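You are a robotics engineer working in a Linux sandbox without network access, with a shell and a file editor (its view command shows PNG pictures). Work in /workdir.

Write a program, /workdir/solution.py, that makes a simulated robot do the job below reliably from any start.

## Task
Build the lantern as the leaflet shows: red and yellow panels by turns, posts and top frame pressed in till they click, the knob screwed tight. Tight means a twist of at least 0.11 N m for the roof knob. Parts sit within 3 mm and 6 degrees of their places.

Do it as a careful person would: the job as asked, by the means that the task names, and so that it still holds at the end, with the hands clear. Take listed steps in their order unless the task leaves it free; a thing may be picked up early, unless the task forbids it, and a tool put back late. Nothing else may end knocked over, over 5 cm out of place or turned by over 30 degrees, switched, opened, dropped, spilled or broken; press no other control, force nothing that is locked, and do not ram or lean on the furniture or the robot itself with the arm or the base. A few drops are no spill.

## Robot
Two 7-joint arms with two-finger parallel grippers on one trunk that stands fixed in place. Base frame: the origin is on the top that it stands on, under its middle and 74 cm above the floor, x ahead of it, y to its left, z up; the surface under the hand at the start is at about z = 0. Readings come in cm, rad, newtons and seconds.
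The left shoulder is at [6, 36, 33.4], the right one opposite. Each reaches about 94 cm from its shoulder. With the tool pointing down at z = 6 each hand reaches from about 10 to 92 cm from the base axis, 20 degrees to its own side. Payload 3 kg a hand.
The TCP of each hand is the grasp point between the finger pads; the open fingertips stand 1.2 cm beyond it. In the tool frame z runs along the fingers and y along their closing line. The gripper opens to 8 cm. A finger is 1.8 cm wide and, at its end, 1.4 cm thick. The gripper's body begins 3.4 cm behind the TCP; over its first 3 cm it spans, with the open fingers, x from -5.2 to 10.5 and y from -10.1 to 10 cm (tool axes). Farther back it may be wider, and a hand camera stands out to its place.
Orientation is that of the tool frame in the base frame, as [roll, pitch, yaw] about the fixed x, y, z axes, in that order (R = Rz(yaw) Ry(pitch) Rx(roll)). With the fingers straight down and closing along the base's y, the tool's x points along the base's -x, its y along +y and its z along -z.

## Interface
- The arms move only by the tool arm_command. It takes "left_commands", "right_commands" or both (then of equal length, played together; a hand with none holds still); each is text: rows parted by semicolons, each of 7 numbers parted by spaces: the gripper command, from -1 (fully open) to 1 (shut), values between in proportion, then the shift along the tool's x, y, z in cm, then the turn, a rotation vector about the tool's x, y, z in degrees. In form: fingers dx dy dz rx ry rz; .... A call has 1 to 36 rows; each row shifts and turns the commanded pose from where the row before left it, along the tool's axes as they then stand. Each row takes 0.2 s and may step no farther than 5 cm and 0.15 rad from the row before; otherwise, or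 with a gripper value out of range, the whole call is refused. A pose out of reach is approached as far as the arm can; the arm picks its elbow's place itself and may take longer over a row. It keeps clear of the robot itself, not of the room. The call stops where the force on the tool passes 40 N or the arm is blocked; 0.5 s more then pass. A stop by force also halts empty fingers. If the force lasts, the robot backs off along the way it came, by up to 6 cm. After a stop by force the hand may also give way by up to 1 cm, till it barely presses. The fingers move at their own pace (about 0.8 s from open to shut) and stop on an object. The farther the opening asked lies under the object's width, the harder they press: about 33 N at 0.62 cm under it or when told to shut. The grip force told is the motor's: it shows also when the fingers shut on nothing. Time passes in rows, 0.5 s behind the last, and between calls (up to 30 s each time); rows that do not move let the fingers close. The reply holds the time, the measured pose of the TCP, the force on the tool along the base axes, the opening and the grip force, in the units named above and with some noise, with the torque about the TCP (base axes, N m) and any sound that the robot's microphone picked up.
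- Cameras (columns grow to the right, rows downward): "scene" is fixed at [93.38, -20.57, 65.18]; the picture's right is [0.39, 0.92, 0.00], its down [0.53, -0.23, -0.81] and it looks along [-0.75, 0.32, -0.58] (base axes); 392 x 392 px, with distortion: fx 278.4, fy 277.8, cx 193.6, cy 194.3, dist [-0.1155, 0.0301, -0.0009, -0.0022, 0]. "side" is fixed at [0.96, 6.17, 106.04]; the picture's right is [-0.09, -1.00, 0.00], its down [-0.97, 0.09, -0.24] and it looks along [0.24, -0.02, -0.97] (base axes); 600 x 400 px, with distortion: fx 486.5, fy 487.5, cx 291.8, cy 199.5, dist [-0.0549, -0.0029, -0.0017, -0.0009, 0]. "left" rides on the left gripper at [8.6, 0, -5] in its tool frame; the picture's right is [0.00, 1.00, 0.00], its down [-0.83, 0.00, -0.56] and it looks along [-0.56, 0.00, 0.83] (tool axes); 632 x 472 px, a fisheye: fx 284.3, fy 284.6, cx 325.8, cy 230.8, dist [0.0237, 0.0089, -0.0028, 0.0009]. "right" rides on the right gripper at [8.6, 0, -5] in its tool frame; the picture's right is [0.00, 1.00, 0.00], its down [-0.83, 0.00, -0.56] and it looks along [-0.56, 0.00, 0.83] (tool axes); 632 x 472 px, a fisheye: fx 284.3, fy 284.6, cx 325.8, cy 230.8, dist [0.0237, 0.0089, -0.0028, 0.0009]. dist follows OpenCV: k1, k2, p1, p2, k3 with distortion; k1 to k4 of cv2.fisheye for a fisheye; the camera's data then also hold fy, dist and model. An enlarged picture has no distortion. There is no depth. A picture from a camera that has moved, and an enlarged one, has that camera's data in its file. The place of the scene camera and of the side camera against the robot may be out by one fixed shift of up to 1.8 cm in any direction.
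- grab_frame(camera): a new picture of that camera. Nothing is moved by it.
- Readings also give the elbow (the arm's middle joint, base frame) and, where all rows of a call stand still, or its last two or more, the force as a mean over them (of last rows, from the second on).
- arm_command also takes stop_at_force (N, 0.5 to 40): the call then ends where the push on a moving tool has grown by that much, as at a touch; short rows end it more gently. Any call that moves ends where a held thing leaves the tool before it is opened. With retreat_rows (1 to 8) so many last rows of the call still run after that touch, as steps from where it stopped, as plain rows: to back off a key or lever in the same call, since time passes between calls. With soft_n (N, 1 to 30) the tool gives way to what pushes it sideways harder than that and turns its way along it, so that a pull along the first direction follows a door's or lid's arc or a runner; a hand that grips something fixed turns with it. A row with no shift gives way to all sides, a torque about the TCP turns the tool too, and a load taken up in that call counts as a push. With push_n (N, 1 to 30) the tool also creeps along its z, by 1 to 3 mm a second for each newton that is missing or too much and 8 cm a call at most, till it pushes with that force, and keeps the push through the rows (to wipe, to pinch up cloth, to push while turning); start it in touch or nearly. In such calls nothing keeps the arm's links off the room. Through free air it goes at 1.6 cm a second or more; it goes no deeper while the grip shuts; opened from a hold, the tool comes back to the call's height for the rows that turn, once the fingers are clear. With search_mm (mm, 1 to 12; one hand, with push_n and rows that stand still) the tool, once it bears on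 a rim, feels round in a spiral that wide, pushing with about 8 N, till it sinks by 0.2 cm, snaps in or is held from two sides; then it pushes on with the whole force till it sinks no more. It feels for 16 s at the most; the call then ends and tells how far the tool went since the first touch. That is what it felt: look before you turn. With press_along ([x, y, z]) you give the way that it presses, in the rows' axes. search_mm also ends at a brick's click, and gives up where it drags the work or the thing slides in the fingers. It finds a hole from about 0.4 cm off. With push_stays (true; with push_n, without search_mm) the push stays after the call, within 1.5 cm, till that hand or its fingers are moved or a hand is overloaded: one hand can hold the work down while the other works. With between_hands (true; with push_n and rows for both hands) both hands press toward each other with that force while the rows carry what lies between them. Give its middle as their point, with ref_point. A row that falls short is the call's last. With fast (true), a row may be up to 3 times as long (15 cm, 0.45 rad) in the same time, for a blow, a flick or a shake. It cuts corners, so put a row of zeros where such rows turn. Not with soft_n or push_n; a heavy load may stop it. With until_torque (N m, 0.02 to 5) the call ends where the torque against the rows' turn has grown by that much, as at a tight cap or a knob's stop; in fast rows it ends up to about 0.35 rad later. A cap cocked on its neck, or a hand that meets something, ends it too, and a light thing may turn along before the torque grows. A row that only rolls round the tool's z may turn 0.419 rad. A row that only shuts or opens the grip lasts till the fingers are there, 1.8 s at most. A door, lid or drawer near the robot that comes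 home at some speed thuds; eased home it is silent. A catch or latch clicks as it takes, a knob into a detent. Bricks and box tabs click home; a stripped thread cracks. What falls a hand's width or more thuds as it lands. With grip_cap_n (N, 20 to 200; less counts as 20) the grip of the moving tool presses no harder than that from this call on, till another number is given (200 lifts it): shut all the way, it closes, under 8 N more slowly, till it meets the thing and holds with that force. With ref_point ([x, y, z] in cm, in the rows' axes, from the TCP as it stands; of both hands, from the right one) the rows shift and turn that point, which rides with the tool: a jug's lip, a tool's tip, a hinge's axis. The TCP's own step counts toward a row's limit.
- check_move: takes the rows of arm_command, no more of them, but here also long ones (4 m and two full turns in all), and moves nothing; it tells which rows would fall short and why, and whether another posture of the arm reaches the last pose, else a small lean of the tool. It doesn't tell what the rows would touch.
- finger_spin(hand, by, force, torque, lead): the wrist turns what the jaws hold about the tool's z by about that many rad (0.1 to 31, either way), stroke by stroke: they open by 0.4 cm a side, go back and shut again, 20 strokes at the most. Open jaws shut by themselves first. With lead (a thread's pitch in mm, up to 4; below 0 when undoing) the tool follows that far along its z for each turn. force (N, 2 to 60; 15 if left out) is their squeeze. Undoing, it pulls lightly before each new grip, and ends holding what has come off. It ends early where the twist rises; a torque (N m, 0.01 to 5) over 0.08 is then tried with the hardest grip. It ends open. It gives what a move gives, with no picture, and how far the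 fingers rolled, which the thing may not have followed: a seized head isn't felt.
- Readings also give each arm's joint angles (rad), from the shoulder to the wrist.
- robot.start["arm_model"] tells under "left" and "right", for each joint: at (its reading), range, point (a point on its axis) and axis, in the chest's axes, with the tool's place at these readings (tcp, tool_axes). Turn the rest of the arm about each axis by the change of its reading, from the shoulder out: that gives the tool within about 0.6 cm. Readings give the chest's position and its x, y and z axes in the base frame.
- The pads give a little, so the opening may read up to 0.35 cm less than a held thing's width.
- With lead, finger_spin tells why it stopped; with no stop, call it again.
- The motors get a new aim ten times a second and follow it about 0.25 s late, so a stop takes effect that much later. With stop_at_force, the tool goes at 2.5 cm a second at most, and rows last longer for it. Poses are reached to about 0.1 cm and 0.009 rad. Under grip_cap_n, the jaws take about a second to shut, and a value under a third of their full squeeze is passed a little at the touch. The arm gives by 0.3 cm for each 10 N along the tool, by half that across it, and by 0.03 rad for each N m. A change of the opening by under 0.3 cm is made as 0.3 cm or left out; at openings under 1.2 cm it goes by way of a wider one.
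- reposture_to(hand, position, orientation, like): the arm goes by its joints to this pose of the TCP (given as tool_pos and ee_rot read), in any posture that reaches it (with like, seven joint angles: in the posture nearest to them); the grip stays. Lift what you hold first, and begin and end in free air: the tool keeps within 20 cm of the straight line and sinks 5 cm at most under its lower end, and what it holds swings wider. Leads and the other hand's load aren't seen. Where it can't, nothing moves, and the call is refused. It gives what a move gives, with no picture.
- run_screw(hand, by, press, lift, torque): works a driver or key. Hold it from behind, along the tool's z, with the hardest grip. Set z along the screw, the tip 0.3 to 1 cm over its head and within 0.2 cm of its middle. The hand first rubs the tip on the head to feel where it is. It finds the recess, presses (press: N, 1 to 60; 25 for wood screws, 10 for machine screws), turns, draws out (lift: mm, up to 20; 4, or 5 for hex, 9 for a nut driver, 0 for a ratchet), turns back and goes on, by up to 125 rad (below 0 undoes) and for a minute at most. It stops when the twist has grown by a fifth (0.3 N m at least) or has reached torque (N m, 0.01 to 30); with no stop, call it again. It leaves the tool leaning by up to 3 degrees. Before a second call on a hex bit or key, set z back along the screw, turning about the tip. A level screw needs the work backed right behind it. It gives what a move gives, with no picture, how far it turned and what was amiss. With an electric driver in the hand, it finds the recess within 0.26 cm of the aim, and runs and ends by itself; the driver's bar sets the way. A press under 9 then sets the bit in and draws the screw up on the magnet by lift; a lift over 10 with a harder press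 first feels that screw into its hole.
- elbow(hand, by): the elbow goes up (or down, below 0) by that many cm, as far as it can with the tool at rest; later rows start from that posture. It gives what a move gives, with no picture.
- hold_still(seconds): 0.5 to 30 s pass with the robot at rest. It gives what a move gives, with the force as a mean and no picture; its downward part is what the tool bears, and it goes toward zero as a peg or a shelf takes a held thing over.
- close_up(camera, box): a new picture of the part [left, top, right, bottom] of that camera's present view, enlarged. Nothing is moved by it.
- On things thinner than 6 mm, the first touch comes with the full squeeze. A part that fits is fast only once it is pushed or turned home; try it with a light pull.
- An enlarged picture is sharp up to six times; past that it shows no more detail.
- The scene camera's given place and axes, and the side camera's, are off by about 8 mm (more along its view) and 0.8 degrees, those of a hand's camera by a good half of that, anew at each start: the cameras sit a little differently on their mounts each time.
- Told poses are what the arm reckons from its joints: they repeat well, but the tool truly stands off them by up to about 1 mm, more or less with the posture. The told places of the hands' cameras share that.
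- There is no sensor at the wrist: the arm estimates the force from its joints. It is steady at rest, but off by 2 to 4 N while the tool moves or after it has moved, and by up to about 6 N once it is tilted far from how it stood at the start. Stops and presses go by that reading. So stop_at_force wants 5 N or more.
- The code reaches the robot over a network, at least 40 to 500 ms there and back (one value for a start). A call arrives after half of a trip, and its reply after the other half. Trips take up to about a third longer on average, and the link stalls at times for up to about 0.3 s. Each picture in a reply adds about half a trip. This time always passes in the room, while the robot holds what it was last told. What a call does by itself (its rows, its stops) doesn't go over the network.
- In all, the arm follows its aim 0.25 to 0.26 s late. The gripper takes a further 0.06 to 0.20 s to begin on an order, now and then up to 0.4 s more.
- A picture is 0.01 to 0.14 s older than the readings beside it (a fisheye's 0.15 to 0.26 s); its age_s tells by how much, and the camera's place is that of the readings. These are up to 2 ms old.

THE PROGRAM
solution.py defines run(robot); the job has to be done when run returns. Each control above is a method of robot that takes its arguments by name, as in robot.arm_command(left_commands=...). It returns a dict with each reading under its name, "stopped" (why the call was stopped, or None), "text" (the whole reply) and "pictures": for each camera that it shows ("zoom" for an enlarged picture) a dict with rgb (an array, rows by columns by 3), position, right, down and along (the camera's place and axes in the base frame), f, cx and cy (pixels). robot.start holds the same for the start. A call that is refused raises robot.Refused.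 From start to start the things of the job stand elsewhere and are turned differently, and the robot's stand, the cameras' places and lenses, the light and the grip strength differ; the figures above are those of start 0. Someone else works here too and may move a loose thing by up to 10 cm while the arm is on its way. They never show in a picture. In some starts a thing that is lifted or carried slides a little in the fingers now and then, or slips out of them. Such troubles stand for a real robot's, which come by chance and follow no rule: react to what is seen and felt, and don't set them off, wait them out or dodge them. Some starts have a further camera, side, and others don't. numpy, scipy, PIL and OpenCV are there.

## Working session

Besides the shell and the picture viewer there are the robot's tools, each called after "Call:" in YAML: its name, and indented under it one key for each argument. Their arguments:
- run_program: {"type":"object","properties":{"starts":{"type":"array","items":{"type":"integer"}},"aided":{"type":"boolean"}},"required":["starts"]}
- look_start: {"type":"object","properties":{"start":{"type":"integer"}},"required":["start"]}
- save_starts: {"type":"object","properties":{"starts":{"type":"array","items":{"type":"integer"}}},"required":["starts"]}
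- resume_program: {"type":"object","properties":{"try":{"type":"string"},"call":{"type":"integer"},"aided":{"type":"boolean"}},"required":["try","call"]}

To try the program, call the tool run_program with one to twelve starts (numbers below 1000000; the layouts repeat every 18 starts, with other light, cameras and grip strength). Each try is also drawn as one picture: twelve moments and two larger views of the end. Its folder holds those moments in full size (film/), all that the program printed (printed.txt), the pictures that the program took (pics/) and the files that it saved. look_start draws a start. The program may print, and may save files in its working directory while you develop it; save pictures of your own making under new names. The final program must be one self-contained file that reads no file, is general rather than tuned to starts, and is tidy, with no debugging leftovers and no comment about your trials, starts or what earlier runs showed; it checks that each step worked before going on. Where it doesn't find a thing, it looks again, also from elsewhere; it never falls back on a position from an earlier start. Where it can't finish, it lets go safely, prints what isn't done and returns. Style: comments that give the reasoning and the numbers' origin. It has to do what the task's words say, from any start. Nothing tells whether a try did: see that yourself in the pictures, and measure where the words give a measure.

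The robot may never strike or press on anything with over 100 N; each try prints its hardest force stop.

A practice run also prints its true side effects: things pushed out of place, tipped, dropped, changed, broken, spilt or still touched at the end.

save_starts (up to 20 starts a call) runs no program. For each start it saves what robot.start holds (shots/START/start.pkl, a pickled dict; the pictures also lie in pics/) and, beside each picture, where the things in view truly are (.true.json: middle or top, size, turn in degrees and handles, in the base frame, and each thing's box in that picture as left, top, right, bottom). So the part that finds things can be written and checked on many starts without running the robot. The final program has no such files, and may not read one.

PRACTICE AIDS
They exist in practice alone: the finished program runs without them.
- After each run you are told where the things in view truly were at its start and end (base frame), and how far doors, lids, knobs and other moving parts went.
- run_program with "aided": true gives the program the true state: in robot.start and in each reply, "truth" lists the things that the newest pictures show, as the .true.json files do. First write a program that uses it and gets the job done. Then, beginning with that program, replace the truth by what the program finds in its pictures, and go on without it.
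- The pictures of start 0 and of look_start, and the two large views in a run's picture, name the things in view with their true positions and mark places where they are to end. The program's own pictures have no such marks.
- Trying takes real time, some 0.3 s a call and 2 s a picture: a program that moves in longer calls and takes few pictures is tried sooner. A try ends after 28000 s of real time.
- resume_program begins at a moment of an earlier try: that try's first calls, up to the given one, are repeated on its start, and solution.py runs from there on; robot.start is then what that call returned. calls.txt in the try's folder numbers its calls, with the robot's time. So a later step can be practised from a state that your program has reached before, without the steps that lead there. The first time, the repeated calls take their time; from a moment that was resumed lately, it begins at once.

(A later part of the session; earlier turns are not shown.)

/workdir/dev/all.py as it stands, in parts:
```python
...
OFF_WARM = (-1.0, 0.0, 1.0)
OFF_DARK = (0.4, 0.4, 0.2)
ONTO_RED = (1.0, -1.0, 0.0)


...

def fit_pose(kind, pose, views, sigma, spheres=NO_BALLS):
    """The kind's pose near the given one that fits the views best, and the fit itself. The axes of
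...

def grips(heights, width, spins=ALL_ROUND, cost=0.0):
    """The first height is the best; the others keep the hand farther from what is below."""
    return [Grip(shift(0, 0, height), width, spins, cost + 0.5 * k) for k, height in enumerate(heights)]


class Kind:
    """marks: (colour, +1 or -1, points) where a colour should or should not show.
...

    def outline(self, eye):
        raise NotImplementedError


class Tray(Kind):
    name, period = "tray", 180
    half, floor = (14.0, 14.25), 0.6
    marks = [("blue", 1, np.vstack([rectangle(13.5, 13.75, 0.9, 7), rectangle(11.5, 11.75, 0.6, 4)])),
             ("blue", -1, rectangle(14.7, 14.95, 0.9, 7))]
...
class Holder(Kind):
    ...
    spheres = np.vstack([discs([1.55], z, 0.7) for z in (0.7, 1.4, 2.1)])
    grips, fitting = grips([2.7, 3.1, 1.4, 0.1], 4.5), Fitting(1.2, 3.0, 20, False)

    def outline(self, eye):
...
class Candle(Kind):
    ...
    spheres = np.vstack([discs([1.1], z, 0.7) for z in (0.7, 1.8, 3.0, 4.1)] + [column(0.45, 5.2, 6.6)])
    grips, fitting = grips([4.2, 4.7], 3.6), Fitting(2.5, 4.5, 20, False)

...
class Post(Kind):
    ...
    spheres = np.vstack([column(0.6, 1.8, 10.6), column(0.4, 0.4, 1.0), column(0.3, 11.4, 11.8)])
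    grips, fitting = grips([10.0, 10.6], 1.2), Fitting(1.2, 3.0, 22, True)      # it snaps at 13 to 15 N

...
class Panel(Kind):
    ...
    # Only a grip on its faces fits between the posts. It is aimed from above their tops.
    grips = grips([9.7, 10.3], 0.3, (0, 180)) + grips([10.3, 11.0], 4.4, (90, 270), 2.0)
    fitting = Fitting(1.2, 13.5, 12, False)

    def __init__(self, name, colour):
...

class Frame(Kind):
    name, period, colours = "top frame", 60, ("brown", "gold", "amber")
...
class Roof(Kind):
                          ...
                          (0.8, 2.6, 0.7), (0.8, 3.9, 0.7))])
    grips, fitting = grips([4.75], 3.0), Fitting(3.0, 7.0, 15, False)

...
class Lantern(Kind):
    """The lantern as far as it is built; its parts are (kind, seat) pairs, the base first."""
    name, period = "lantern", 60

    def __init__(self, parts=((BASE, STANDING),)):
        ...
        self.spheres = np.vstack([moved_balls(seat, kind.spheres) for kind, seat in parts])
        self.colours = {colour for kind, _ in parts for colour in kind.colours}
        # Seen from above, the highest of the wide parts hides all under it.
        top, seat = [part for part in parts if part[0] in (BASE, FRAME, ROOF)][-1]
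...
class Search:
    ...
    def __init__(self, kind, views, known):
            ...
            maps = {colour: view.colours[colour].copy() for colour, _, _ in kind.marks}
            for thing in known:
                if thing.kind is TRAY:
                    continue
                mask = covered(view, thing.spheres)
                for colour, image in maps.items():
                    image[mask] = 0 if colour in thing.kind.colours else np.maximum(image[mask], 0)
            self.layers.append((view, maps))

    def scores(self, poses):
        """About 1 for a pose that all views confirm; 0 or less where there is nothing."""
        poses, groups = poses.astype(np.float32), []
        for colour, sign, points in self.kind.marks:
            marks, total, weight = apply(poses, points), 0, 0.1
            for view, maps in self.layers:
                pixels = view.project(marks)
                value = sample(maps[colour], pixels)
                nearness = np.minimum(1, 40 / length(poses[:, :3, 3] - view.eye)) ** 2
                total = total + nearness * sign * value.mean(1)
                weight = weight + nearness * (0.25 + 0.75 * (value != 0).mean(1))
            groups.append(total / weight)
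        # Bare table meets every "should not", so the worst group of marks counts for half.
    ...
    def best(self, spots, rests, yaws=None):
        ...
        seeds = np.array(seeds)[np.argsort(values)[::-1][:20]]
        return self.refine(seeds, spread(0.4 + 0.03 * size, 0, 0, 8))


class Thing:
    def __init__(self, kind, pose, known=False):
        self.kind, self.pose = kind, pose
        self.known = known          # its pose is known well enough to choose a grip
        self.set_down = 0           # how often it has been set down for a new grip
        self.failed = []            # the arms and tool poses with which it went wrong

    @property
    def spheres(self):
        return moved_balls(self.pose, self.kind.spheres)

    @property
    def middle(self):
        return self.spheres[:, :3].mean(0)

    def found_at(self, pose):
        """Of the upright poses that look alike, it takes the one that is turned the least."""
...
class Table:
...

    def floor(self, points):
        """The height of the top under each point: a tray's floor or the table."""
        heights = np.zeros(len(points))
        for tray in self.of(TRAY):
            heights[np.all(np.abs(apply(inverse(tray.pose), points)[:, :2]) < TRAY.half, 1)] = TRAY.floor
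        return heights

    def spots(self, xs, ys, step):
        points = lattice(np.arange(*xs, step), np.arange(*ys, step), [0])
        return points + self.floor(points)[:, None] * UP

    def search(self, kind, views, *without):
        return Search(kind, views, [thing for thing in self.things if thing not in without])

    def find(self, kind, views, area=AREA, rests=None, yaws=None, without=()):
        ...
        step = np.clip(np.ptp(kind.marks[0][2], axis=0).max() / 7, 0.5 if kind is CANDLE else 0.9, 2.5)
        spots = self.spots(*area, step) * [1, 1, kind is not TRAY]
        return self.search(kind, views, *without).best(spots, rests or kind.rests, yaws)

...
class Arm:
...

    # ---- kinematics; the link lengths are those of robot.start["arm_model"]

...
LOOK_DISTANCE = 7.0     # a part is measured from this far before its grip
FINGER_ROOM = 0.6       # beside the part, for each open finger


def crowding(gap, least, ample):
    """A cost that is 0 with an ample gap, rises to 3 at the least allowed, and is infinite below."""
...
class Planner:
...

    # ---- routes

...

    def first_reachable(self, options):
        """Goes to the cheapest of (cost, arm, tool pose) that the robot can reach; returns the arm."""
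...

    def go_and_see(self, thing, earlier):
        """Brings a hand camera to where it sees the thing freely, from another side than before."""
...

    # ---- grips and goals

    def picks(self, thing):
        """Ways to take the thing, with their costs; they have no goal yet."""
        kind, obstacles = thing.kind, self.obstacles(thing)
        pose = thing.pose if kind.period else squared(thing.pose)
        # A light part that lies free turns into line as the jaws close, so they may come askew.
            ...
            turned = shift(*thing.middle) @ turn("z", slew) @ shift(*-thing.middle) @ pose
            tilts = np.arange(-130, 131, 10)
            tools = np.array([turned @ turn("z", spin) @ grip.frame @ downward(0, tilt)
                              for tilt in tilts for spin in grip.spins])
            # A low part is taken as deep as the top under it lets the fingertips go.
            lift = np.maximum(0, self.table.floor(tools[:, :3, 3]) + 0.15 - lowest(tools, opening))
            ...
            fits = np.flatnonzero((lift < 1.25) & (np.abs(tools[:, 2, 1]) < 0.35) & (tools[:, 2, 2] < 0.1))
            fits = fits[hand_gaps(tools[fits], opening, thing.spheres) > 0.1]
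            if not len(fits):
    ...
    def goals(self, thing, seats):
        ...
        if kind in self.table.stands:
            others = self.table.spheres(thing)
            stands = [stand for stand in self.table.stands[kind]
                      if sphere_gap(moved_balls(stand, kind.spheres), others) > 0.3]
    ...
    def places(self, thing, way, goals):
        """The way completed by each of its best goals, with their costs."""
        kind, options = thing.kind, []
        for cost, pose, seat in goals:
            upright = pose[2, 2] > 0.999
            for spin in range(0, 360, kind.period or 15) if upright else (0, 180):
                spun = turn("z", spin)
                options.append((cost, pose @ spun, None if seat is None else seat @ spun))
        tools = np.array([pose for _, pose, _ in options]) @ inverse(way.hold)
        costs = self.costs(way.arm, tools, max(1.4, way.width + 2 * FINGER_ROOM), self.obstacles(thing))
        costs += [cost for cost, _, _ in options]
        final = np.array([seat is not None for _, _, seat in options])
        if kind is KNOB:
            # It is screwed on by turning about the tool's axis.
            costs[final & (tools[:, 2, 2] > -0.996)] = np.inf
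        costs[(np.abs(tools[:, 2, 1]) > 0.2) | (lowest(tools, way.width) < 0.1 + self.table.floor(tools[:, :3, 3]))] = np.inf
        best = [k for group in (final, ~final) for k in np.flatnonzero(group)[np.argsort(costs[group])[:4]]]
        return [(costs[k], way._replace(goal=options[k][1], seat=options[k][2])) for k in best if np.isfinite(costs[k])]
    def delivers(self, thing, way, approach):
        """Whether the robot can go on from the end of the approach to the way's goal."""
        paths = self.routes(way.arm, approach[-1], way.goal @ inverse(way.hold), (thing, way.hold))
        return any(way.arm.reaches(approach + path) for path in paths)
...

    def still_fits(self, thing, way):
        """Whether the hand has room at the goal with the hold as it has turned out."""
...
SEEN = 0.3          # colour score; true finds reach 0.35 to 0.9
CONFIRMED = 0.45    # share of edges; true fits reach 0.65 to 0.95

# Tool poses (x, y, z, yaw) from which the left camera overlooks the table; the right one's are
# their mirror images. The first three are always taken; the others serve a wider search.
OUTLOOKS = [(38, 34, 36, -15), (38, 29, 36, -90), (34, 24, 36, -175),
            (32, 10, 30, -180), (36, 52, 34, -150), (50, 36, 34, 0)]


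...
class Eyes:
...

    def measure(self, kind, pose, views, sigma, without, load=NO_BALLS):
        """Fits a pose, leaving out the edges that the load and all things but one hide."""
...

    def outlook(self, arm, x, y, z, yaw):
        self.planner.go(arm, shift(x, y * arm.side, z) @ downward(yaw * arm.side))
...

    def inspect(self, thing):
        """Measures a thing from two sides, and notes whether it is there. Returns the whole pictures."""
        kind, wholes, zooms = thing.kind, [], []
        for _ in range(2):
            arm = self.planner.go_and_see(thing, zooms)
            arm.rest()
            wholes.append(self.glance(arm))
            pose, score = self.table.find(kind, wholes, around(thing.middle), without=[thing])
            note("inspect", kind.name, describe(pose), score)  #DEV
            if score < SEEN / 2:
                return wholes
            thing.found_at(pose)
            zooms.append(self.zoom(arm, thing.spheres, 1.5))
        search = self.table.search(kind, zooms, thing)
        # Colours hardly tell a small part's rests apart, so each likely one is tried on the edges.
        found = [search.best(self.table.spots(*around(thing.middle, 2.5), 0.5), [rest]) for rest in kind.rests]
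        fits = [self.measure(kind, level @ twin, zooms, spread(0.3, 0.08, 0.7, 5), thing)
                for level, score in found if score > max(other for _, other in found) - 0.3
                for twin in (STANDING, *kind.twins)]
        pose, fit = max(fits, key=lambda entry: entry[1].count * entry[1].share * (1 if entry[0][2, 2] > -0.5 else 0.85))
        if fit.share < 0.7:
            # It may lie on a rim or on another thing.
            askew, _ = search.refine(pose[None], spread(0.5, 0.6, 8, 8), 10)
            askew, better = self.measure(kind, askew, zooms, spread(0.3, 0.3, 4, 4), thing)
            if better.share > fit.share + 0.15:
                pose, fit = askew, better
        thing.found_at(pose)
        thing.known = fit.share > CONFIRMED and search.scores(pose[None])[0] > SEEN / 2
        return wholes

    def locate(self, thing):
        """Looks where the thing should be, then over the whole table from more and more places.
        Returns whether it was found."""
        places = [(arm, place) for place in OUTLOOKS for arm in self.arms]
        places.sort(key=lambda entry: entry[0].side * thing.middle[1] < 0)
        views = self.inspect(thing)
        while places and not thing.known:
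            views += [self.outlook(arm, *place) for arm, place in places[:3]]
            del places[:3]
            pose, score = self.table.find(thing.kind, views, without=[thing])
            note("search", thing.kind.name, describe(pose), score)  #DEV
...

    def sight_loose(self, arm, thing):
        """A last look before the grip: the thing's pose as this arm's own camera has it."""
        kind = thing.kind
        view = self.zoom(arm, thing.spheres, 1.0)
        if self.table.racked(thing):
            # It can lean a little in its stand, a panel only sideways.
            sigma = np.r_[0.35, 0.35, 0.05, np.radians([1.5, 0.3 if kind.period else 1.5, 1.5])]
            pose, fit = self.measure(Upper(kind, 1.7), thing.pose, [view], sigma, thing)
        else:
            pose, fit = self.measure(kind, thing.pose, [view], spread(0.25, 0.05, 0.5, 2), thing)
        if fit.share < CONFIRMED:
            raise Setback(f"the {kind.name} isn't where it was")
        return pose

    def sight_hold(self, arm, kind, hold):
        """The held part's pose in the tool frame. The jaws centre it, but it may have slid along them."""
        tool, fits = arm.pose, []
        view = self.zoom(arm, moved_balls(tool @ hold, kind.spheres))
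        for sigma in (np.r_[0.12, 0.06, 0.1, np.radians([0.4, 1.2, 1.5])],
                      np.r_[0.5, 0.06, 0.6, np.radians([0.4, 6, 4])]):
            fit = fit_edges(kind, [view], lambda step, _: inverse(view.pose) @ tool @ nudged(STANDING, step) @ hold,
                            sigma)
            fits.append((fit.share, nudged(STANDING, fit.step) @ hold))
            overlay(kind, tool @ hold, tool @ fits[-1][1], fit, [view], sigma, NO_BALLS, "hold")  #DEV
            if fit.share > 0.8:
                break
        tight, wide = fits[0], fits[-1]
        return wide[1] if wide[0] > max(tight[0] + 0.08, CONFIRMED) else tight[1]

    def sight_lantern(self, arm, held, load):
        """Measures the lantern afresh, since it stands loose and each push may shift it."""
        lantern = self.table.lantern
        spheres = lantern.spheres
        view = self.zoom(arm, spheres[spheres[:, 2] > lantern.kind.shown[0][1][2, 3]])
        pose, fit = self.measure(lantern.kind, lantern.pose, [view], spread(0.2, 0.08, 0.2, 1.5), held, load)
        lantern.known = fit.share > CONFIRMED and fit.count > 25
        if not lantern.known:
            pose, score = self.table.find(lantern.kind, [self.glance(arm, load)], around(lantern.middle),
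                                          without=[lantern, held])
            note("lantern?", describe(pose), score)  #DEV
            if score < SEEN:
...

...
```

```bash
cd /workdir; rm -rf src_bak2; cp -r src src_bak2; cat > /tmp/p1.py <<'EOF'
import re
def sub(path, old, new, count=1):
    s = open(path).read()
    assert s.count(old) >= 1, (path, old[:60])
    assert count != 1 or s.count(old) == 1, (path, old[:60], s.count(old))
    open(path, "w").write(s.replace(old, new))
def between(path, start, end, new):
    s = open(path).read()
    i = s.index(start); j = s.index(end, i) if end else len(s)
    open(path, "w").write(s[:i] + new + s[j:])
V, K, F, A, P, J = ["src/%s.py" % n for n in ("2_vision", "3_kinds", "4_finding", "5_arm", "6_planner", "7_job")]
EOF
cp /tmp/p1.py dev/ed.py
cat > /tmp/e1.py <<'EOF'
exec(open("dev/ed.py").read())
between(V, "def fit_pose(", None, '''def fit_pose(kind, pose, views, sigma, spheres=NO_BALLS, frame=None):
    """The kind's pose near the given one that fits the views best, and the fit itself.

    `sigma` holds for the frame, by default a level one at the part's foot and turned with it. An
    arm's true place is off by up to 0.1 cm with its posture, so each further view may shift by that."""
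    if frame is None:
        frame = shift(*pose[:3, 3]) @ turn("z", heading(pose[:3, 0]))
    within = inverse(frame) @ pose

    def stepped(step):
        return frame @ nudged(np.eye(4), step[:6]) @ within

    def placing(step, view):
        shifts = np.r_[0, 0, 0, step[6:]].reshape(-1, 3)
        return inverse(view.pose) @ shift(*shifts[views.index(view)]) @ stepped(step)

    fit = fit_edges(kind, views, placing, np.r_[sigma, np.full(3 * len(views) - 3, 0.1)], spheres)
    return stepped(fit.step), fit
''')
between(K, "def grips(", "class Kind:", '''def grips(heights, width, spins=ALL_ROUND, cost=0.0):
    """The first height is the deepest and safest; the others keep the hand farther from what is below."""
    return [Grip(shift(0, 0, height), width, spins, cost + 2 * (height - heights[0])) for height in heights]


''')
sub(K, '''    def outline(self, eye):
        raise NotImplementedError
''', '''    def outline(self, eye):
        """The edges that show from the eye, all in the kind's own frame."""
        raise NotImplementedError

    def facing(self, poses, eyes):
        """How well it shows from the eye: 1, or down to 0 for a flat thing that is seen edge-on."""
        return 1.0
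''')
sub(K, "    grips, fitting = grips([2.7, 3.1, 1.4, 0.1], 4.5), Fitting(1.2, 3.0, 20, False)\n",
 "    # The fingertips have to stay above the base, so the low grips serve only to turn it over.\n"
 "    grips = grips([2.6, 3.0], 4.5) + grips([1.4], 4.5, cost=0.5) + grips([0.4], 4.5, cost=1.0)\n"
 "    fitting = Fitting(1.2, 3.5, 20, False)\n")
sub(K, "grips([4.2, 4.7], 3.6), Fitting(2.5, 4.5, 20, False)", "grips([4.05, 4.6], 3.6), Fitting(2.5, 5.5, 20, False)")
sub(K, "grips([10.0, 10.6], 1.2), Fitting(1.2, 3.0, 22, True)   ", "grips([9.4, 10.0, 10.6], 1.2), Fitting(1.2, 4.2, 22, True)")
sub(K, '''    grips = grips([9.7, 10.3], 0.3, (0, 180)) + grips([10.3, 11.0], 4.4, (90, 270), 2.0)
    fitting = Fitting(1.2, 13.5, 12, False)
''', '''    grips = grips([8.9, 9.6, 10.3], 0.3, (0, 180)) + grips([9.6, 10.3, 11.0], 4.4, (90, 270), 2.0)
    fitting = Fitting(1.2, 15.0, 12, False)
''')
between(K, "    def outline(self, eye):\n        if abs(eye[1]) > 1.5:", "class Frame(Kind)", '''    def facing(self, poses, eyes):
        sight = unit(eyes - poses[..., :3, 3] - 5.5 * poses[..., :3, 2])
        return np.clip((np.abs((sight * poses[..., :3, 1]).sum(-1)) - 0.1) / 0.25, 0, 1)

    def outline(self, eye):
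        if abs(eye[1]) > 1.5:
            # The painted field in its dark rim shows the same whatever stands behind the panel.
            # The rim is wider at the foot, which tells the two ends apart.
            y, onto_rim = 0.15 * np.sign(eye[1]), (-0.8, -0.2, 0.0)
            return joined([line([x, y, 1.8], [x, y, 10.4], [x, 0, 0], onto_rim, 20) for x in (-1.94, 1.94)]
                          + [line([-1.6, y, 1.45], [1.6, y, 1.45], -UP, onto_rim, 10),
                             line([-1.6, y, 10.72], [1.6, y, 10.72], UP, onto_rim, 10),
                             line([-1.8, y * np.sign(eye[2]), 0], [1.8, y * np.sign(eye[2]), 0], -UP, OFF_DARK_RIM, 14)])
        # Held by its faces, it shows its own hand's camera only the near side of its rim.
        x = 2.2 * np.sign(eye[0])
        return joined([line([x, y, 0.3], [x, y, 10.7], [0, y, 0], OFF_DARK_RIM, 18) for y in (-0.15, 0.15)]
                      + [line([x, -0.05, 0], [x, 0.05, 0], -UP, OFF_DARK_RIM, 10)])


''')
sub(V, "ONTO_RED = (1.0, -1.0, 0.0)\n", "OFF_DARK_RIM = (-0.3, 0.7, 0.3)\nONTO_RED = (1.0, -1.0, 0.0)\n")
sub(V, "OFF_DARK = (0.4, 0.4, 0.2)", "INTO_HOLE = (0.4, 0.4, 0.2)") if False else None
sub(K, "grips([4.75], 3.0), Fitting(3.0, 7.0, 15, False)", "grips([4.6], 3.0), Fitting(3.0, 7.5, 15, False)")
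sub(K, "        self.colours = {colour for kind, _ in parts for colour in kind.colours}\n", "")
sub(K, '''    name, period = "lantern", 60
''', '''    name, period = "lantern", 60
''')

# ---- finding
sub(F, '''            for thing in known:
                if thing.kind is TRAY:
                    continue
                mask = covered(view, thing.spheres)
                for colour, image in maps.items():
                    image[mask] = 0 if colour in thing.kind.colours else np.maximum(image[mask], 0)
''', '''            for other, pose in [piece for thing in known if thing.kind is not TRAY for piece in thing.pieces]:
                mask = covered(view, moved_balls(pose, other.spheres))
                for colour, image in maps.items():
                    image[mask] = 0 if colour in other.colours else np.maximum(image[mask], 0)
''')
sub(F, '''        poses, groups = poses.astype(np.float32), []
        for colour, sign, points in self.kind.marks:
            marks, total, weight = apply(poses, points), 0, 0.1
            for view, maps in self.layers:
                pixels = view.project(marks)
                value = sample(maps[colour], pixels)
                nearness = np.minimum(1, 40 / length(poses[:, :3, 3] - view.eye)) ** 2
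                total = total + nearness * sign * value.mean(1)
                weight = weight + nearness * (0.25 + 0.75 * (value != 0).mean(1))
''', '''        poses, groups = poses.astype(np.float32), []
        trusts = [np.minimum(1, 40 / length(poses[:, :3, 3] - view.eye)) ** 2 * self.kind.facing(poses, view.eye)
                  for view, _ in self.layers]
        for colour, sign, points in self.kind.marks:
            marks, total, weight = apply(poses, points), 0, 0.1
            for (view, maps), trust in zip(self.layers, trusts):
                value = sample(maps[colour], view.project(marks))
                total = total + trust * sign * value.mean(1)
                weight = weight + trust * (0.25 + 0.75 * (value != 0).mean(1))
''')
sub(F, '''        return self.refine(seeds, spread(0.4 + 0.03 * size, 0, 0, 8))
''', '''        return self.refine(seeds, spread(0.4 + 0.03 * size, 0, 0, 8))

    def askew(self, spot):
        """The best of all poses near the spot, however turned, as a part may lean on another thing."""
        spheres, poses = self.kind.spheres, np.tile(np.eye(4), (12000, 1, 1))
        poses[:, :3, :3] = Rotation.random(len(poses), random_state=RANDOM).as_matrix()
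        points = apply(poses, spheres[:, :3])
        poses[:, :2, 3] = spot[:2] - points.mean(1)[:, :2] + RANDOM.normal(0, 1.5, (len(poses), 2))
        poses[:, 2, 3] = spot[2] - (points[..., 2] - spheres[:, 3]).min(1) + RANDOM.exponential(0.5, len(poses))
        return self.refine(poses[np.argsort(-self.scores(poses))[:30]], spread(0.8, 0.8, 12, 12), 10)
''')
sub(F, '''    @property
    def middle(self):''', '''    @property
    def pieces(self):
        """The kinds and poses of the parts that it is made of."""
        return [(kind, self.pose @ seat) for kind, seat in getattr(self.kind, "parts", [(self.kind, STANDING)])]

    @property
    def middle(self):''')
between(F, "    def floor(self, points):", "    def search(self, kind", '''    def floor(self, points):
        """The height of the top under each point: the base, a tray's floor or the table."""
        heights = np.zeros(len(points))
        for tray in self.of(TRAY):
            heights[np.all(np.abs(apply(inverse(tray.pose), points)[:, :2]) < TRAY.half, 1)] = TRAY.floor
        if self.lantern in self.things:
            heights[length(points[:, :2] - self.lantern.pose[:2, 3]) < 6.8] = BASE.top
        return heights

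    def spots(self, xs, ys, step):
        points = lattice(np.arange(*xs, step), np.arange(*ys, step), [0])
        return points + self.floor(points)[:, None] * UP

''')
sub(F, "        spots = self.spots(*area, step) * [1, 1, kind is not TRAY]\n",
       "        spots = self.spots(*area, step) * [1, 1, not isinstance(kind, (Tray, Lantern))]\n")
EOF
python3 /tmp/e1.py; grep -n "OFF_DARK\b" src/*.py | head
```

```text
src/2_vision.py:74:OFF_DARK = (0.4, 0.4, 0.2)
src/3_kinds.py:102:    openings = sixfold(moved_edges(shift(6), ring(0.41, 2.25, OFF_DARK, 12)),
src/3_kinds.py:105:                                                         [side, 0, 0], OFF_DARK, 7)) for side in (-1, 1)))
src/3_kinds.py:123:        return joined([outside, ring(1.89, 2.7, OFF_DARK, 30)]) if eye[2] > 4 else outside
src/3_kinds.py:194:    holes = sixfold(moved_edges(shift(6), ring(0.35, 1.2, OFF_DARK, 12)))
src/3_kinds.py:212:        return joined([silhouette([(8.6, 0), (8.6, 0.35)], eye, OFF_WARM), ring(0.35, 4.6, OFF_DARK, 16),
```

```bash
cd /workdir; cat > /tmp/e2.py <<'EOF'
exec(open("dev/ed.py").read())
between(P, "    # ---- routes", "    def first_reachable", '''    # ---- routes. A load is a (thing, way) pair, or None for an empty hand.

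    def room_along(self, poses, load):
        """The least gap on a path for the hand and for its load."""
        poses = subdivided(poses, 3, 10)
        thing, way = load or (None, None)
        obstacles = np.vstack([self.obstacles(thing), PEDESTALS])
        gaps = [hand_gaps(poses, way.width if load else OPEN, obstacles).min()]
        if load:
            gaps += [sphere_gap(moved_balls(pose @ way.hold, thing.kind.spheres), obstacles) for pose in poses]
        return min(gaps)

    def ways_out(self, arm, pose, height, load=None):
        """Paths from the pose up and out into the open, where the hand is free to turn; the
        roomiest first. Beside a pedestal the hand may have to rise only a little, or to back off
        along its fingers, so as to pass under the shoulder."""
        paths = []
        for rise, back in ((height, 0), (11, 0), (3, 9), (7, 0), (3, 4), (0, 4), (0, 0))[:5 if load else 7]:
            lifted = raised(pose, np.clip(height - pose[2, 3], 0, rise))
            clear = lifted @ shift(0, 0, -back)
            x, y, z = clear[:3, 3]
            outside = clear.copy()
            outside[:3, 3] = np.clip(x, 32, 52), arm.side * np.clip(arm.side * y, -18, 66), max(z, height)
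            paths.append([lifted, clear, outside] if back else [lifted, outside])
            if pose[0, 3] > IN_THE_OPEN or height < CRUISE:
                return paths
        rooms = np.array([min(3.0, self.room_along(path, load)) for path in paths])
        return [paths[k] for k in np.argsort(-rooms, kind="stable")[:4] if rooms[k] > min(0.8, rooms.max() - 0.1)]

    def routes(self, arm, start, goal, load=None):
        """Yields routes at the least height that keeps clear of everything on the way across."""
        roll = arm.reading("joint angles")[6] if np.allclose(start, arm.pose) else None

        def through(out, back):
            return [*out, *arm.swing(out[-1], back[-1], roll), *back[-2::-1], goal]

        if load:
            # It is carried low where there is room, so that it doesn't fall far if it slips out.
            thing, way = load
            hang = max(end[2, 3] - apply(end @ way.hold, thing.kind.spheres[:, :3])[:, 2].min() for end in (start, goal))
            for height in (height for height in (hang + 6.5, hang + 11.5) if height < CRUISE):
                path = through(*(self.ways_out(arm, end, height, load)[0] for end in (start, goal)))
                if self.room_along(path[:-1], load) > 1.5 and np.isfinite(
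                        self.costs(arm, subdivided(path[:-1], 6, 20), way.width, self.obstacles(thing))).all():
                    yield path
                    break
        for height in (CRUISE, 32, 40):
            outs, backs = (self.ways_out(arm, end, height, load) for end in (start, goal))
            if self.room_along([outs[0][-1], *arm.swing(outs[0][-1], backs[0][-1], roll)], load) > 2.0:
                break
        for out, back in itertools.islice(itertools.product(outs, backs), 8):
            yield through(out, back)

    def route(self, arm, goal, load=None):
        """The first route from where the arm stands that the robot confirms, or None."""
        return next((path for path in self.routes(arm, arm.pose, goal, load) if arm.reaches(path)), None)

    def withdraw(self, arm, height=CRUISE, load=None):
        outs = self.ways_out(arm, arm.pose, height, load)
        arm.follow(next((out for out in outs if arm.reaches(out)), outs[0]))

    def use(self, arm):
        """Draws the hands out of tight places, and parks the other arm out at its own side."""
        for other in [other for other in self.arms if other in self.busy]:
            if other.pose[0, 3] < IN_THE_OPEN:
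                self.withdraw(other)
            if other is not arm:
                self.travel(other, shift(32, 64 * other.side, 38) @ downward(45 * other.side))
                self.busy.remove(other)

    def travel(self, arm, goal, load=None):
        path = self.route(arm, goal, load)
        stopped = arm.follow(path) if path else "out of reach"
        if stopped == "out of reach":
            # The elbow has wandered into a corner; going by the joints, high up, undoes that.
            note("REPOSTURE", arm.link.readings["text"][:200])  #DEV
            self.withdraw(arm, 38, load)
            if arm.pose[2, 3] > 33:
                arm.reposture(self.ways_out(arm, goal, 38, load)[0][-1])
            path = self.route(arm, goal, load)
            stopped = arm.follow(path) if path else stopped
        note("travel", arm.name, describe(goal), step_between(arm.pose, goal), stopped, "via z%.0f" % max(p[2, 3] for p in path or [goal]))  #DEV
        if stopped or not arm.is_at(goal):
            raise Setback(f"the {arm.name} arm didn't get through")

    def go(self, arm, goal):
        self.use(arm)
        self.busy.add(arm)
        self.travel(arm, goal)

    def aside(self, arm, tool, step, held=None):
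        """The tool pose moved by the level part of the step or by its opposite, whichever is easier."""
        sides = np.array([shift(*way * length(step) * unit(step * [1, 1, 0])) @ tool for way in (-1, 1)])
        costs = self.costs(arm, sides, OPEN, self.obstacles(held))
        return sides[np.argmin(np.minimum(costs, 50) + 0.02 * length(sides[:, :3, 3] - arm.shoulder))]

''')
between(P, "    def go_and_see(", "    # ---- grips and goals", '''    def go_and_see(self, thing, earlier=(), holder=None):
        """Brings a hand camera to where it sees the thing freely, from another side than the earlier
        views, and returns its arm. If one arm holds the thing, the other looks from its own side."""
        sight = unit(np.array([-0.35, 0.0, 1.0]))       # in the tool frame; it passes the fingers
        near = (24 if holder else 16) + np.ptp(thing.spheres[:, :3], axis=0).max()
        tools = np.array([downward(yaw, pitch) for yaw in range(0, 360, 30) for pitch in (-15, 0, 20, 45, 65)] * 2)
        distances = np.repeat([near, near + 10], len(tools) // 2)
        eyes = thing.middle - distances[:, None] * (tools[:, :3, :3] @ sight)
        tools[:, :3, 3] = eyes - tools[:, :3, :3] @ self.arms[0].camera[:3, 3]
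        obstacles = np.vstack([self.obstacles(), holder.spheres if holder else NO_BALLS])
        blockers = np.vstack([self.obstacles(thing), PEDESTALS, holder.spheres if holder else NO_BALLS])
        blockers = blockers[length(blockers[:, :3] - thing.middle) < near + 20]
        costs = 12 * np.array([hidden(eye, thing.spheres[:, :3], blockers).mean() for eye in eyes])
        costs += 0.1 * (distances - near) + 10 * (1 - thing.kind.facing(thing.pose, eyes))
        costs += crowding(hand_gaps(tools, OPEN, obstacles), 2.5, 5.0)
        for view in earlier:
            costs += [0.15 * max(0, 40 - angle_between(eye - thing.middle, view.eye - thing.middle)) for eye in eyes]
        if holder:
            costs[holder.side * (thing.middle[1] - tools[:, 1, 3]) < 12] = np.inf
        options = []
        for arm in (arm for arm in self.arms if arm is not holder):
            total = costs + self.costs(arm, tools, OPEN, obstacles) + (arm not in self.busy)
            options += [(cost, arm, tool) for cost, tool in zip(total, tools)]
        return self.first_reachable(options)

''')
sub(P, '''FINGER_ROOM = 0.6       # beside the part, for each open finger
''', '''FINGER_ROOM = 0.6       # beside the part, for each open finger
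IN_THE_OPEN = 28.0      # beyond this x, the hand is clear of the pedestals however it turns
CRUISE = 26.0           # at this height a held post passes over the standing ones, and the fingers over the knob
''')
between(P, "    def picks(self, thing):", "        pose = thing.pose if kind.period", '''    def picks(self, thing, *without):
        """Ways to take the thing, with their costs; they have no goal yet."""
        kind, obstacles = thing.kind, self.obstacles(thing, *without)
''')
sub(P, "tilts = np.arange(-130, 131, 10)", "tilts = np.arange(-170, 181, 10)")
between(P, "            # A low part is taken as deep", "            fits = fits[hand_gaps(tools[fits], opening, thing.spheres)", '''            # A low part is taken as deep as the top under it lets the fingertips go; a flat one
            # with the fingertips on that top.
            floor = self.table.floor(tools[:, :3, 3])
            lift = np.maximum(0, floor + np.where(tools[:, 2, 3] < floor + 0.4, 0.0, 0.15) - lowest(tools, opening))
            tools[:, 2, 3] += lift
            fits = np.flatnonzero((lift < 1.4) & (np.abs(tools[:, 2, 1]) < 0.35) & (tools[:, 2, 2] < 0.1))
''')
sub(P, '''            others = self.table.spheres(thing)
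            stands''', '''            others = self.table.spheres()
            stands''')
between(P, "        kind, options = thing.kind, []", "        final = np.array(", '''        kind, options = thing.kind, []
        spins = np.array([turn("z", spin) for spin in range(0, 360, kind.period or 15)])
        for cost, pose, seat in goals:
            # The jaws have to open level, or one of them would shove the part.
            level = np.abs((pose @ spins @ inverse(way.hold))[:, 2, 1]) < 0.2
            options += [(cost, pose @ spin, None if seat is None else seat @ spin) for spin in spins[level]]
        if not options:
            return []
        tools = np.array([pose for _, pose, _ in options]) @ inverse(way.hold)
        costs = self.costs(way.arm, tools, max(1.4, way.width + 2 * FINGER_ROOM), self.obstacles(thing))
        costs += [cost for cost, _, _ in options]
''')
sub(P, '''        costs[(np.abs(tools[:, 2, 1]) > 0.2) | (lowest(tools, way.width) < 0.1 + self.table.floor(tools[:, :3, 3]))] = np.inf
''', '''        costs[lowest(tools, way.width) < 0.1 + self.table.floor(tools[:, :3, 3])] = np.inf
''')
sub(P, "way.goal @ inverse(way.hold), (thing, way.hold))", "way.goal @ inverse(way.hold), (thing, way))")
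sub(P, '''    def still_fits(self''', '''    def in_the_way(self, thing):
        """The small part nearby without which the best grips on the thing would be open, or None."""
        near = [other for other in self.table.things if other is not thing
                and other.kind in (HOLDER, CANDLE, KNOB, POST, RED, YELLOW)
                and length(other.middle - thing.middle) < (14 if self.table.racked(other) else 22)]
        return max(near, key=lambda other: sum(np.exp(-cost / 3) for cost, _ in self.picks(thing, other)), default=None)

    def still_fits(self''')

# ---- job
between(J, "    def measure(self", "    def outlook(", '''    def measure(self, kind, pose, views, sigma, without, load=NO_BALLS, frame=None):
        """Fits a pose, leaving out the edges that the load and all things but one hide."""
        spheres = np.vstack([self.table.spheres(without), load])
        spheres = spheres[length(spheres[:, :3] - pose[:3, 3]) < 35] * [1, 1, 1, 0.85]
        found, fit = fit_pose(kind, pose, views, sigma, spheres, frame)
        overlay(kind, pose, found, fit, views, sigma, spheres, "" if frame is None else "framed")  #DEV
        return found, fit

''')
between(J, "    def inspect(self", "    def locate(self", '''    def inspect(self, thing):
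        """Measures a thing from two sides, or three if need be, and notes whether it is there.
        Returns the whole pictures."""
        wholes, zooms = [], []
        for _ in range(3):
            arm = self.planner.go_and_see(thing, zooms)
            arm.rest()
            if self.table.racked(thing) and not zooms and self.sight_loose(arm, thing):
                break
            wholes.append(self.glance(arm))
            pose, score = self.table.find(thing.kind, wholes, around(thing.middle), without=[thing])
            note("inspect", thing.kind.name, describe(pose), score)  #DEV
            if score < SEEN / 2:
                break
            thing.found_at(pose)
            zooms.append(self.zoom(arm, thing.spheres, 2.0))
            if len(zooms) > 1 and self.identify(thing, zooms) > CERTAIN:
                break
        return wholes

    def identify(self, thing, zooms):
        """Finds how the thing lies. Colours hardly tell a small part's rests apart, so each likely
        one is tried on the edges. Returns the share of them that the pictures confirm."""
        kind, search = thing.kind, self.table.search(thing.kind, zooms, thing)
        spots, fits = self.table.spots(*around(thing.middle, 3), 0.5), []

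        def try_out(pose, sigma):
            middle = shift(*apply(pose, kind.spheres[:, :3]).mean(0))
            fits.extend(self.measure(kind, pose @ twin, zooms, sigma, thing, frame=middle)
                        for twin in (STANDING, *kind.twins))

        def best():
            return max(fits, key=lambda entry: entry[1].count * entry[1].share * (1 if entry[0][2, 2] > -0.5 else 0.85))

        found = [search.best(spots, [rest]) for rest in kind.rests]
        for pose, score in found:
            if score > max(other for _, other in found) - 0.3:
                try_out(pose, spread(0.3, 0.08, 0.7, 5))
        if best()[1].share < CERTAIN:
            level = best()
            try_out(search.refine(level[0][None], spread(0.5, 0.6, 8, 8), 10)[0], spread(0.3, 0.3, 4, 4))
            try_out(search.askew(spots[len(spots) // 2])[0], spread(0.4, 0.4, 5, 5))
            if best()[1].share < level[1].share + 0.1:
                fits[:] = [level]
        pose, fit = best()
        thing.found_at(pose)
        thing.known = fit.share > CONFIRMED and search.scores(pose[None])[0] > SEEN / 2
        note("identify", kind.name, describe(pose), fit.share, search.scores(pose[None])[0], "#%d" % _N[0])  #DEV
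        return fit.share

''')
between(J, "    def sight_loose(self", "    def sight_lantern(self", '''    def sight_loose(self, arm, thing):
        """Takes the thing's pose as this arm's own camera has it; returns whether it is there."""
        kind = thing.kind
        view = self.zoom(arm, thing.spheres, 1.0)
        if self.table.racked(thing):
            # It can lean a little in its stand, a panel only sideways.
            sigma = np.r_[0.35, 0.35, 0.05, np.radians([1.5, 0.3 if kind.period else 1.5, 1.5])]
            pose, fit = self.measure(Upper(kind, 1.7), thing.pose, [view], sigma, thing)
        else:
            pose, fit = self.measure(kind, thing.pose, [view], spread(0.25, 0.05, 0.5, 2), thing)
        thing.known = fit.share > CONFIRMED
        if thing.known:
            thing.pose = pose
        return thing.known

    def sight_hold(self, arm, thing, hold, doubtful):
        """The held part's pose in the tool frame. The jaws centre it, but it may have slid along
        them. From the hand's own camera a slide can look like a tilt, so when in doubt the other
        hand's camera looks too."""
        kind, tool = thing.kind, arm.pose
        held = Thing(kind, tool @ hold)
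        views = [self.zoom(arm, held.spheres)]
        pose, fit = self.measure(kind, held.pose, views, STAYED, thing, frame=tool)
        if fit.share < CERTAIN or doubtful:
            views = [self.zoom(arm, held.spheres, 2.0)] + self.sight_from_beside(arm, held)
            fits = [self.measure(kind, held.pose, views, STAYED, thing, frame=tool)]
            fits += [self.measure(kind, raised(held.pose, -drop), views, SLID, thing, frame=tool) for drop in (0, 1.5)]
            slid = max(fits[1:], key=lambda entry: entry[1].share)
            pose, _ = slid if slid[1].share > max(fits[0][1].share + 0.05, CONFIRMED) else fits[0]
        return inverse(tool) @ pose

    def sight_from_beside(self, holder, thing):
        """The other hand's picture of a held thing, in a list; that is empty if it can't get one."""
        self.planner.busy.remove(holder)        # so that it isn't parked
        try:
            arm = self.planner.go_and_see(thing, holder=holder)
            arm.rest()
            return [self.zoom(arm, thing.spheres, 2.5)]
        except Setback:
            return []
        finally:
            self.planner.use(None)
            self.planner.busy.add(holder)

''')
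sub(J, '''CONFIRMED = 0.45    # share of edges; true fits reach 0.65 to 0.95
''', '''CONFIRMED = 0.45    # share of edges; true fits reach 0.65 to 0.95
CERTAIN = 0.78      # no false fit reaches this share

# How far a part may be off in the fingers (tool axes; cm, rad) if it has stayed put, and if it has slid.
STAYED = np.r_[0.12, 0.06, 0.1, np.radians([0.4, 1.2, 1.5])]
SLID = np.r_[0.5, 0.06, 0.7, np.radians([0.4, 6, 4])]
''')
between(J, "        look = backed(way.tool, LOOK_DISTANCE)\n", "        if self.table.racked(thing):\n            self.table.remember", '''        look, before = backed(way.tool, LOOK_DISTANCE), thing.pose
        if kind.facing(before, (look @ arm.camera)[:3, 3]) < 0.5:
            look = self.planner.aside(arm, look, 5 * before[:3, 1])
        self.planner.go(arm, look)
        arm.rest()
        if not self.eyes.sight_loose(arm, thing):
            raise Setback(f"the {kind.name} isn't where it was")
        tool = thing.pose @ inverse(before) @ way.tool
''')
sub(J, '''        arm.settle(tool, 0.08)
        off =''', '''        arm.settle(tool, 0.08)
        if lowest(way.tool[None], way.opening)[0] < self.table.floor(way.tool[None, :3, 3])[0] + 0.05:
            arm.follow([raised(tool, -0.4)], stop_at_force=6)       # a flat part needs all the hold there is
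        off =''')
sub(J, '''            arm.set_width(way.opening)
            raise Setback(f"the {kind.name} wasn't caught")
''', '''            arm.set_width(way.opening)
            thing.fell_at(thing.middle)
            raise Setback(f"the {kind.name} wasn't caught")
''')
between(J, "            self.held, middle = None,", "            raise Setback(f\"the {kind.name} slipped out\")", '''            self.held = None
            thing.fell_at(Thing(kind, way.arm.pose @ way.hold).middle)
''')
sub(F, '''    def found_at(self, pose):''', '''    def fell_at(self, point):
        """Guesses that it lies under the point."""
        self.pose = self.kind.rests[-1]
        self.pose = shift(*(point - self.middle)[:2]) @ self.pose

    def found_at(self, pose):''')
sub(J, "self.planner.travel(arm, goal, (thing, self.held.hold))", "self.planner.travel(arm, goal, (thing, self.held))")
sub(J, "    def aim(self, thing):", "    def aim(self, thing, doubtful=False):")
sub(J, "self.planner.aside(arm, raised(hover, 2), 15 + 2 * attempt, thing)", "self.planner.aside(arm, raised(hover, 2), (15 + 2 * attempt) * hover[:3, 1], thing)")
sub(J, "hold=self.eyes.sight_hold(arm, kind, way.hold))", "hold=self.eyes.sight_hold(arm, thing, way.hold, doubtful))\n            self.check_hold(thing)")
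sub(J, '''        for dither in [np.zeros(3), np.zeros(3), *circle(0.13, 0, 4, 45)]:
            self.aim(thing)
''', '''        for misses, dither in enumerate([np.zeros(3), np.zeros(3), *circle(0.13, 0, 4, 45)]):
            self.aim(thing, doubtful=misses % 2 == 1)
''')
sub(J, "self.planner.aside(arm, look, 5 + 2 * missed, thing)", "self.planner.aside(arm, look, (5 + 2 * missed) * look[:3, 1], thing)")
between(J, "                # A small part may stand in the hand's way.", "            if thing not in self.table.things:", '''                neighbour = self.planner.in_the_way(thing)
                note("in the way", neighbour and neighbour.kind.name, neighbour and describe(neighbour.pose))  #DEV
                if neighbour:
                    self.move(neighbour, [])
''')
sub(J, "        for _ in range(10):\n            # Taking", "        for _ in range(14):\n            # Taking")
EOF
python3 /tmp/e2.py && python3 dev/build.py && cat dev/t8.py | head -60
```

```text
2096 lines
exec(open('/workdir/dev/t1.py').read())
# planner dry run with a fake robot
W=pickle.load(open('/workdir/dev/worlds.pkl','rb')); TR=pickle.load(open('/workdir/dev/truth.pkl','rb'))
K={k.name:k for k in (TRAY,LEAFLET,BASE,HOLDER,CANDLE,POST,RED,YELLOW,FRAME,ROOF,KNOB)}
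class R: 
    start=pickle.load(open('/workdir/shots/0/start.pkl','rb'))
Arm.reaches=lambda s,p:True
Planner.use=lambda s,a:None
_note=note
def note(*a):
    if a[0]=='WAY': _note(*a)
def world(l):
    b=Builder(R()); tb=b.table; tb.things=[Thing(K[n],p,K[n] in (POST,RED,YELLOW,TRAY,LEAFLET,BASE)) for n,p in W[l]]
    tb.lantern=tb.of(BASE)[0]; tb.lantern.kind=Lantern()
    tb.of(CANDLE)[0].pose=tpose(TR[l]['battery candle'][0])
    sl=[t.pose for t in tb.of(RED)+tb.of(YELLOW)]; tb.stands={POST:[t.pose for t in tb.of(POST)],RED:sl,YELLOW:sl}
    return b
def dry(b,kind,seats):
    tb=b.table
    for rep in range(5):
        th=max(tb.of(kind),key=lambda t:(not tb.racked(t) or t.set_down>0,t.pose[0,3]))
        free=[s for s in seats if not tb.lantern.kind.has(kind,s)]
        print('%-8s'%kind.name[:8],end='')
        try: w=b.planner.choose(th,free); seat=w.seat
        except AttributeError as e: print('FAIL',e,describe(th.pose)); seat=free[0]
        if seat is not None:
            tb.things.remove(th); tb.lantern.kind=Lantern((*tb.lantern.kind.parts,(kind,seat))); return
        th.pose=w.goal; th.set_down+=1
        if kind is KNOB and w.goal[2,2]>.8: th.pose=shift(*w.goal[:2,3],tb.floor(w.goal[None,:3,3])[0])
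if __name__=='__main__':
  for l in map(int,sys.argv[1:]):
    b=world(l); print('LAYOUT',l)
    for kind,seats in STEPS:
        for _ in seats: dry(b,kind,seats)
```

```bash
cd /workdir; cat > /tmp/e3.py <<'EOF'
exec(open("dev/ed.py").read())
between(J, "        self.planner.busy.remove(holder) ", "    def sight_lantern(self", '''        try:
            arm = self.planner.go_and_see(thing, holder=holder)
            arm.rest()
            views = [self.zoom(arm, thing.spheres, 2.5)]
        except Setback:
            views = []
        self.planner.use(holder)
        return views

''')
sub(P, '''        """Draws the hands out of tight places, and parks the other arm out at its own side."""
        for other in [other for other in self.arms if other in self.busy]:
''', '''        """Draws empty hands out of tight places, and parks the other one out at its own side."""
        for other in [other for other in self.arms if other in self.busy and not other.shut]:
''')
sub(A, '''    # ---- kinematics;''', '''    @property
    def shut(self):
        return self.fingers == 1

    # ---- kinematics;''')
sub(J, '''            self.held = None
            thing.fell_at(''', '''            self.held, way.arm.fingers = None, -1.0
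            thing.fell_at(''')
EOF
python3 /tmp/e3.py && python3 dev/build.py && cat dev/t1.py | head -20; time python3 dev/t8.py 9 16 2>&1 | tail -50; cat log.txt | head -50
```

```text
2098 lines
import sys,glob,pickle,time
import os
_p=[open(f).read() for f in sorted(glob.glob('/workdir/src/*.py'))]; _p.insert(1,open('/workdir/src/0_dev.txt').read().replace('open("log.txt", "w")','sys.stdout'))
open('/workdir/dev/all.py','w').write(''.join(_p)); exec(compile(''.join(_p),'/workdir/dev/all.py','exec'))
np.set_printoptions(precision=3,suppress=True,linewidth=170)
def rundir(l): return glob.glob(f'/workdir/runs/00[89]_start{l+18}')[0]
def ld(f,m=np.zeros(6)):
    d=pickle.load(open(f,'rb')); v=View(d['pic'],m); v.S=d['S']; v.hand=d['hand']; v.truth=d.get('truth') or d['S'].get('truth')
    v.tool=shift(*v.S[v.hand+'_tool_pos']); v.tool[:3,:3]=Rotation.from_euler('xyz',v.S[v.hand+'_ee_rot']).as_matrix(); return v
def draw(v,kind,pose,gain=1.3):
    im=np.clip(v.picture['rgb']*gain,0,255).astype(np.uint8)
    e=kind.outline(apply(inverse(pose),v.eye[None])[0])
    for p in v.project(apply(pose,e.points)):
        if abs(p).max()<5000: cv2.circle(im,tuple(int(a) for a in p*16),14,(0,255,0),-1,cv2.LINE_AA,4)
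    return im
def save(ims,cols=3,scale=1,f='/workdir/view/a.png'):
    H=max(i.shape[0] for i in ims); W=max(i.shape[1] for i in ims)
    ims=[np.pad(i,((0,H-i.shape[0]),(0,W-i.shape[1]),(0,0))) for i in ims]; cols=min(cols,len(ims))
    ims+=[ims[0]*0]*(-len(ims)%cols)
    im=np.vstack([np.hstack(ims[k:k+cols]) for k in range(0,len(ims),cols)])
LAYOUT 9
candle h   2 WAY 3.7 right (9.32 20.27 3.00 t20.0 h-73 y107) -> (27.48 5.93 4.20 t20.0 h-149 y31) True 4.5
candle     4 WAY 1.6 left (12.90 -0.90 4.05 t10.0 h-62 y-62) -> (27.48 5.93 5.55 t10.0 h-14 y-14) True 3.6
post       6 WAY 1.2 right (37.98 -31.44 10.00 t20.0 h14 y-166) -> (27.59 -0.07 10.60 t20.0 h46 y-134) True 1.2
post       9 WAY 1.5 left (33.78 -31.38 10.00 t0.0 h-46 y134) -> (32.73 3.03 10.60 t0.0 h-29 y151) True 1.2
post      12 WAY 1.8 left (29.58 -31.31 10.00 t0.0 h134 y-46) -> (32.62 9.03 10.60 t0.0 h-149 y31) True 1.2
post      14 WAY 1.8 left (25.38 -31.25 10.00 t10.0 h44 y-136) -> (22.34 2.84 10.60 t10.0 h-59 y121) True 1.2
post      15 WAY 2.6 left (21.18 -31.18 10.00 t20.0 h14 y-166) -> (27.37 11.93 10.60 t20.0 h-14 y166) True 1.2
post      17 WAY 5.2 left (16.98 -31.12 10.00 t30.0 h29 y-151) -> (22.23 8.84 10.60 t30.0 h-89 y91) True 1.2
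red pane  17 WAY 3.4 left (36.57 40.44 9.50 t0.0 h90 y-90) -> (30.16 1.48 10.10 t0.0 h31 y-149) True 0.3
red pane  18 WAY 13.1 left (23.97 40.51 10.20 t30.0 h-0 y-0) -> (36.57 40.44 10.20 t30.0 h-0 y-0) False 4.4
red pane  19 WAY 4.4 left (36.57 40.44 9.50 t0.0 h90 y-90) -> (30.00 10.48 10.10 t0.0 h151 y-29) True 0.3
red pane  19 WAY 20.4 right (19.77 40.53 11.60 t20.0 h-0 y180) -> (36.57 40.44 11.60 t20.0 h180 y-0) False 4.4
red pane  20 WAY 4.5 left (36.57 40.44 9.50 t0.0 h90 y-90) -> (22.28 5.84 10.10 t0.0 h-89 y91) True 0.3
yellow p  20 WAY 1.2 left (40.77 40.41 9.50 t0.0 h90 y-90) -> (32.67 6.03 10.10 t0.0 h91 y-89) True 0.3
yellow p  21 WAY 4.9 right (32.37 40.46 10.20 t10.0 h-90 y90) -> (24.96 1.39 10.80 t10.0 h151 y-29) True 0.3
yellow p  21 WAY 3.7 right (28.17 40.48 9.50 t0.0 h90 y-90) -> (24.80 10.39 10.10 t0.0 h31 y-149) True 0.3
top fram  22 WAY 1.3 left (34.92 25.90 4.30 t20.0 h-15 y-15) -> (27.48 5.93 16.10 t20.0 h-74 y-74) True 2.2
roof      23 WAY 1.2 left (31.96 -17.04 5.20 t10.0 h113 y113) -> (27.48 5.93 18.20 t10.0 h-59 y-59) True 3.0
knob      39 WAY 14.2 left (17.94 -20.55 2.98 t24.8 h-27 y117) -> (28.51 33.29 2.62 t50.0 h-0 y-0) False 2.55
knob      40 WAY 1.7 right (28.00 33.00 2.05 t0.0 h-135 y45) -> (27.48 5.93 20.29 t0.0 h1 y-179) True 2.55
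LAYOUT 16
candle h  43 WAY 2.2 left (25.50 -2.49 3.00 t0.0 h-52 y128) -> (38.94 0.07 4.20 t0.0 h-148 y32) True 4.5
candle    44 WAY 3.8 right (14.70 24.10 4.05 t20.0 h-50 y130) -> (38.94 0.07 5.55 t20.0 h-148 y32) True 3.6
post      45 WAY 0.1 right (48.64 -35.37 10.00 t0.0 h-1 y179) -> (33.84 -3.08 10.60 t0.0 h137 y-43) True 1.2
post      47 WAY 0.4 right (44.44 -35.28 10.00 t0.0 h14 y-166) -> (39.12 -5.92 10.60 t0.0 h-13 y167) True 1.2
post      49 WAY 1.0 right (40.24 -35.20 10.00 t10.0 h-1 y179) -> (33.66 2.91 10.60 t10.0 h-118 y62) True 1.2
post      52 WAY 1.8 left (36.04 -35.11 10.00 t0.0 h-46 y134) -> (38.76 6.07 10.60 t0.0 h-133 y47) True 1.2
post      54 WAY 1.9 left (31.85 -35.02 10.00 t0.0 h-166 y14) -> (44.05 3.23 10.60 t0.0 h-148 y32) True 1.2
post      56 WAY 2.4 left (27.65 -34.94 10.00 t0.0 h-1 y179) -> (44.23 -2.77 10.60 t0.0 h-28 y152) True 1.2
red pane  56 WAY 2.0 left (43.72 35.53 9.50 t0.0 h91 y-89) -> (33.75 -0.08 10.10 t0.0 h92 y-88) True 0.3
red pane  56 WAY 3.2 right (31.12 35.22 9.50 t0.0 h-89 y91) -> (41.68 -4.35 10.10 t0.0 h-148 y32) True 0.3
red pane  57 WAY 3.6 right (26.92 35.12 9.50 t0.0 h91 y-89) -> (41.40 4.65 10.10 t0.0 h-28 y152) True 0.3
yellow p  57 WAY 0.2 left (47.92 35.63 9.50 t0.0 h91 y-89) -> (36.21 4.49 10.10 t0.0 h-148 y32) True 0.3
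yellow p  58 WAY 3.0 left (39.52 35.43 9.50 t0.0 h91 y-89) -> (36.48 -4.50 10.10 t0.0 h152 y-28) True 0.3
yellow p  58 WAY 2.2 right (35.32 35.32 9.50 t0.0 h-89 y91) -> (44.14 0.23 10.10 t0.0 h-88 y92) True 0.3
top fram  58 WAY 0.4 left (42.66 21.15 4.30 t0.0 h-103 y77) -> (38.94 0.07 16.10 t0.0 h-163 y17) True 2.2
roof      59 WAY 0.4 right (42.18 -20.64 5.20 t0.0 h-117 y63) -> (38.94 0.07 18.20 t0.0 h47 y-133) True 3.0
knob      72 WAY 12.9 right (26.36 -23.69 3.04 t33.2 h57 y-98) -> (37.88 -26.84 2.37 t50.0 h30 y30) False 2.55
knob      75 WAY 1.2 right (37.00 -27.00 2.05 t0.0 h-15 y165) -> (38.94 0.07 20.29 t0.0 h-13 y167) True 2.55
real	1m15.967s
user	1m15.552s
sys	0m0.216s
cat: log.txt: No such file or directory
```

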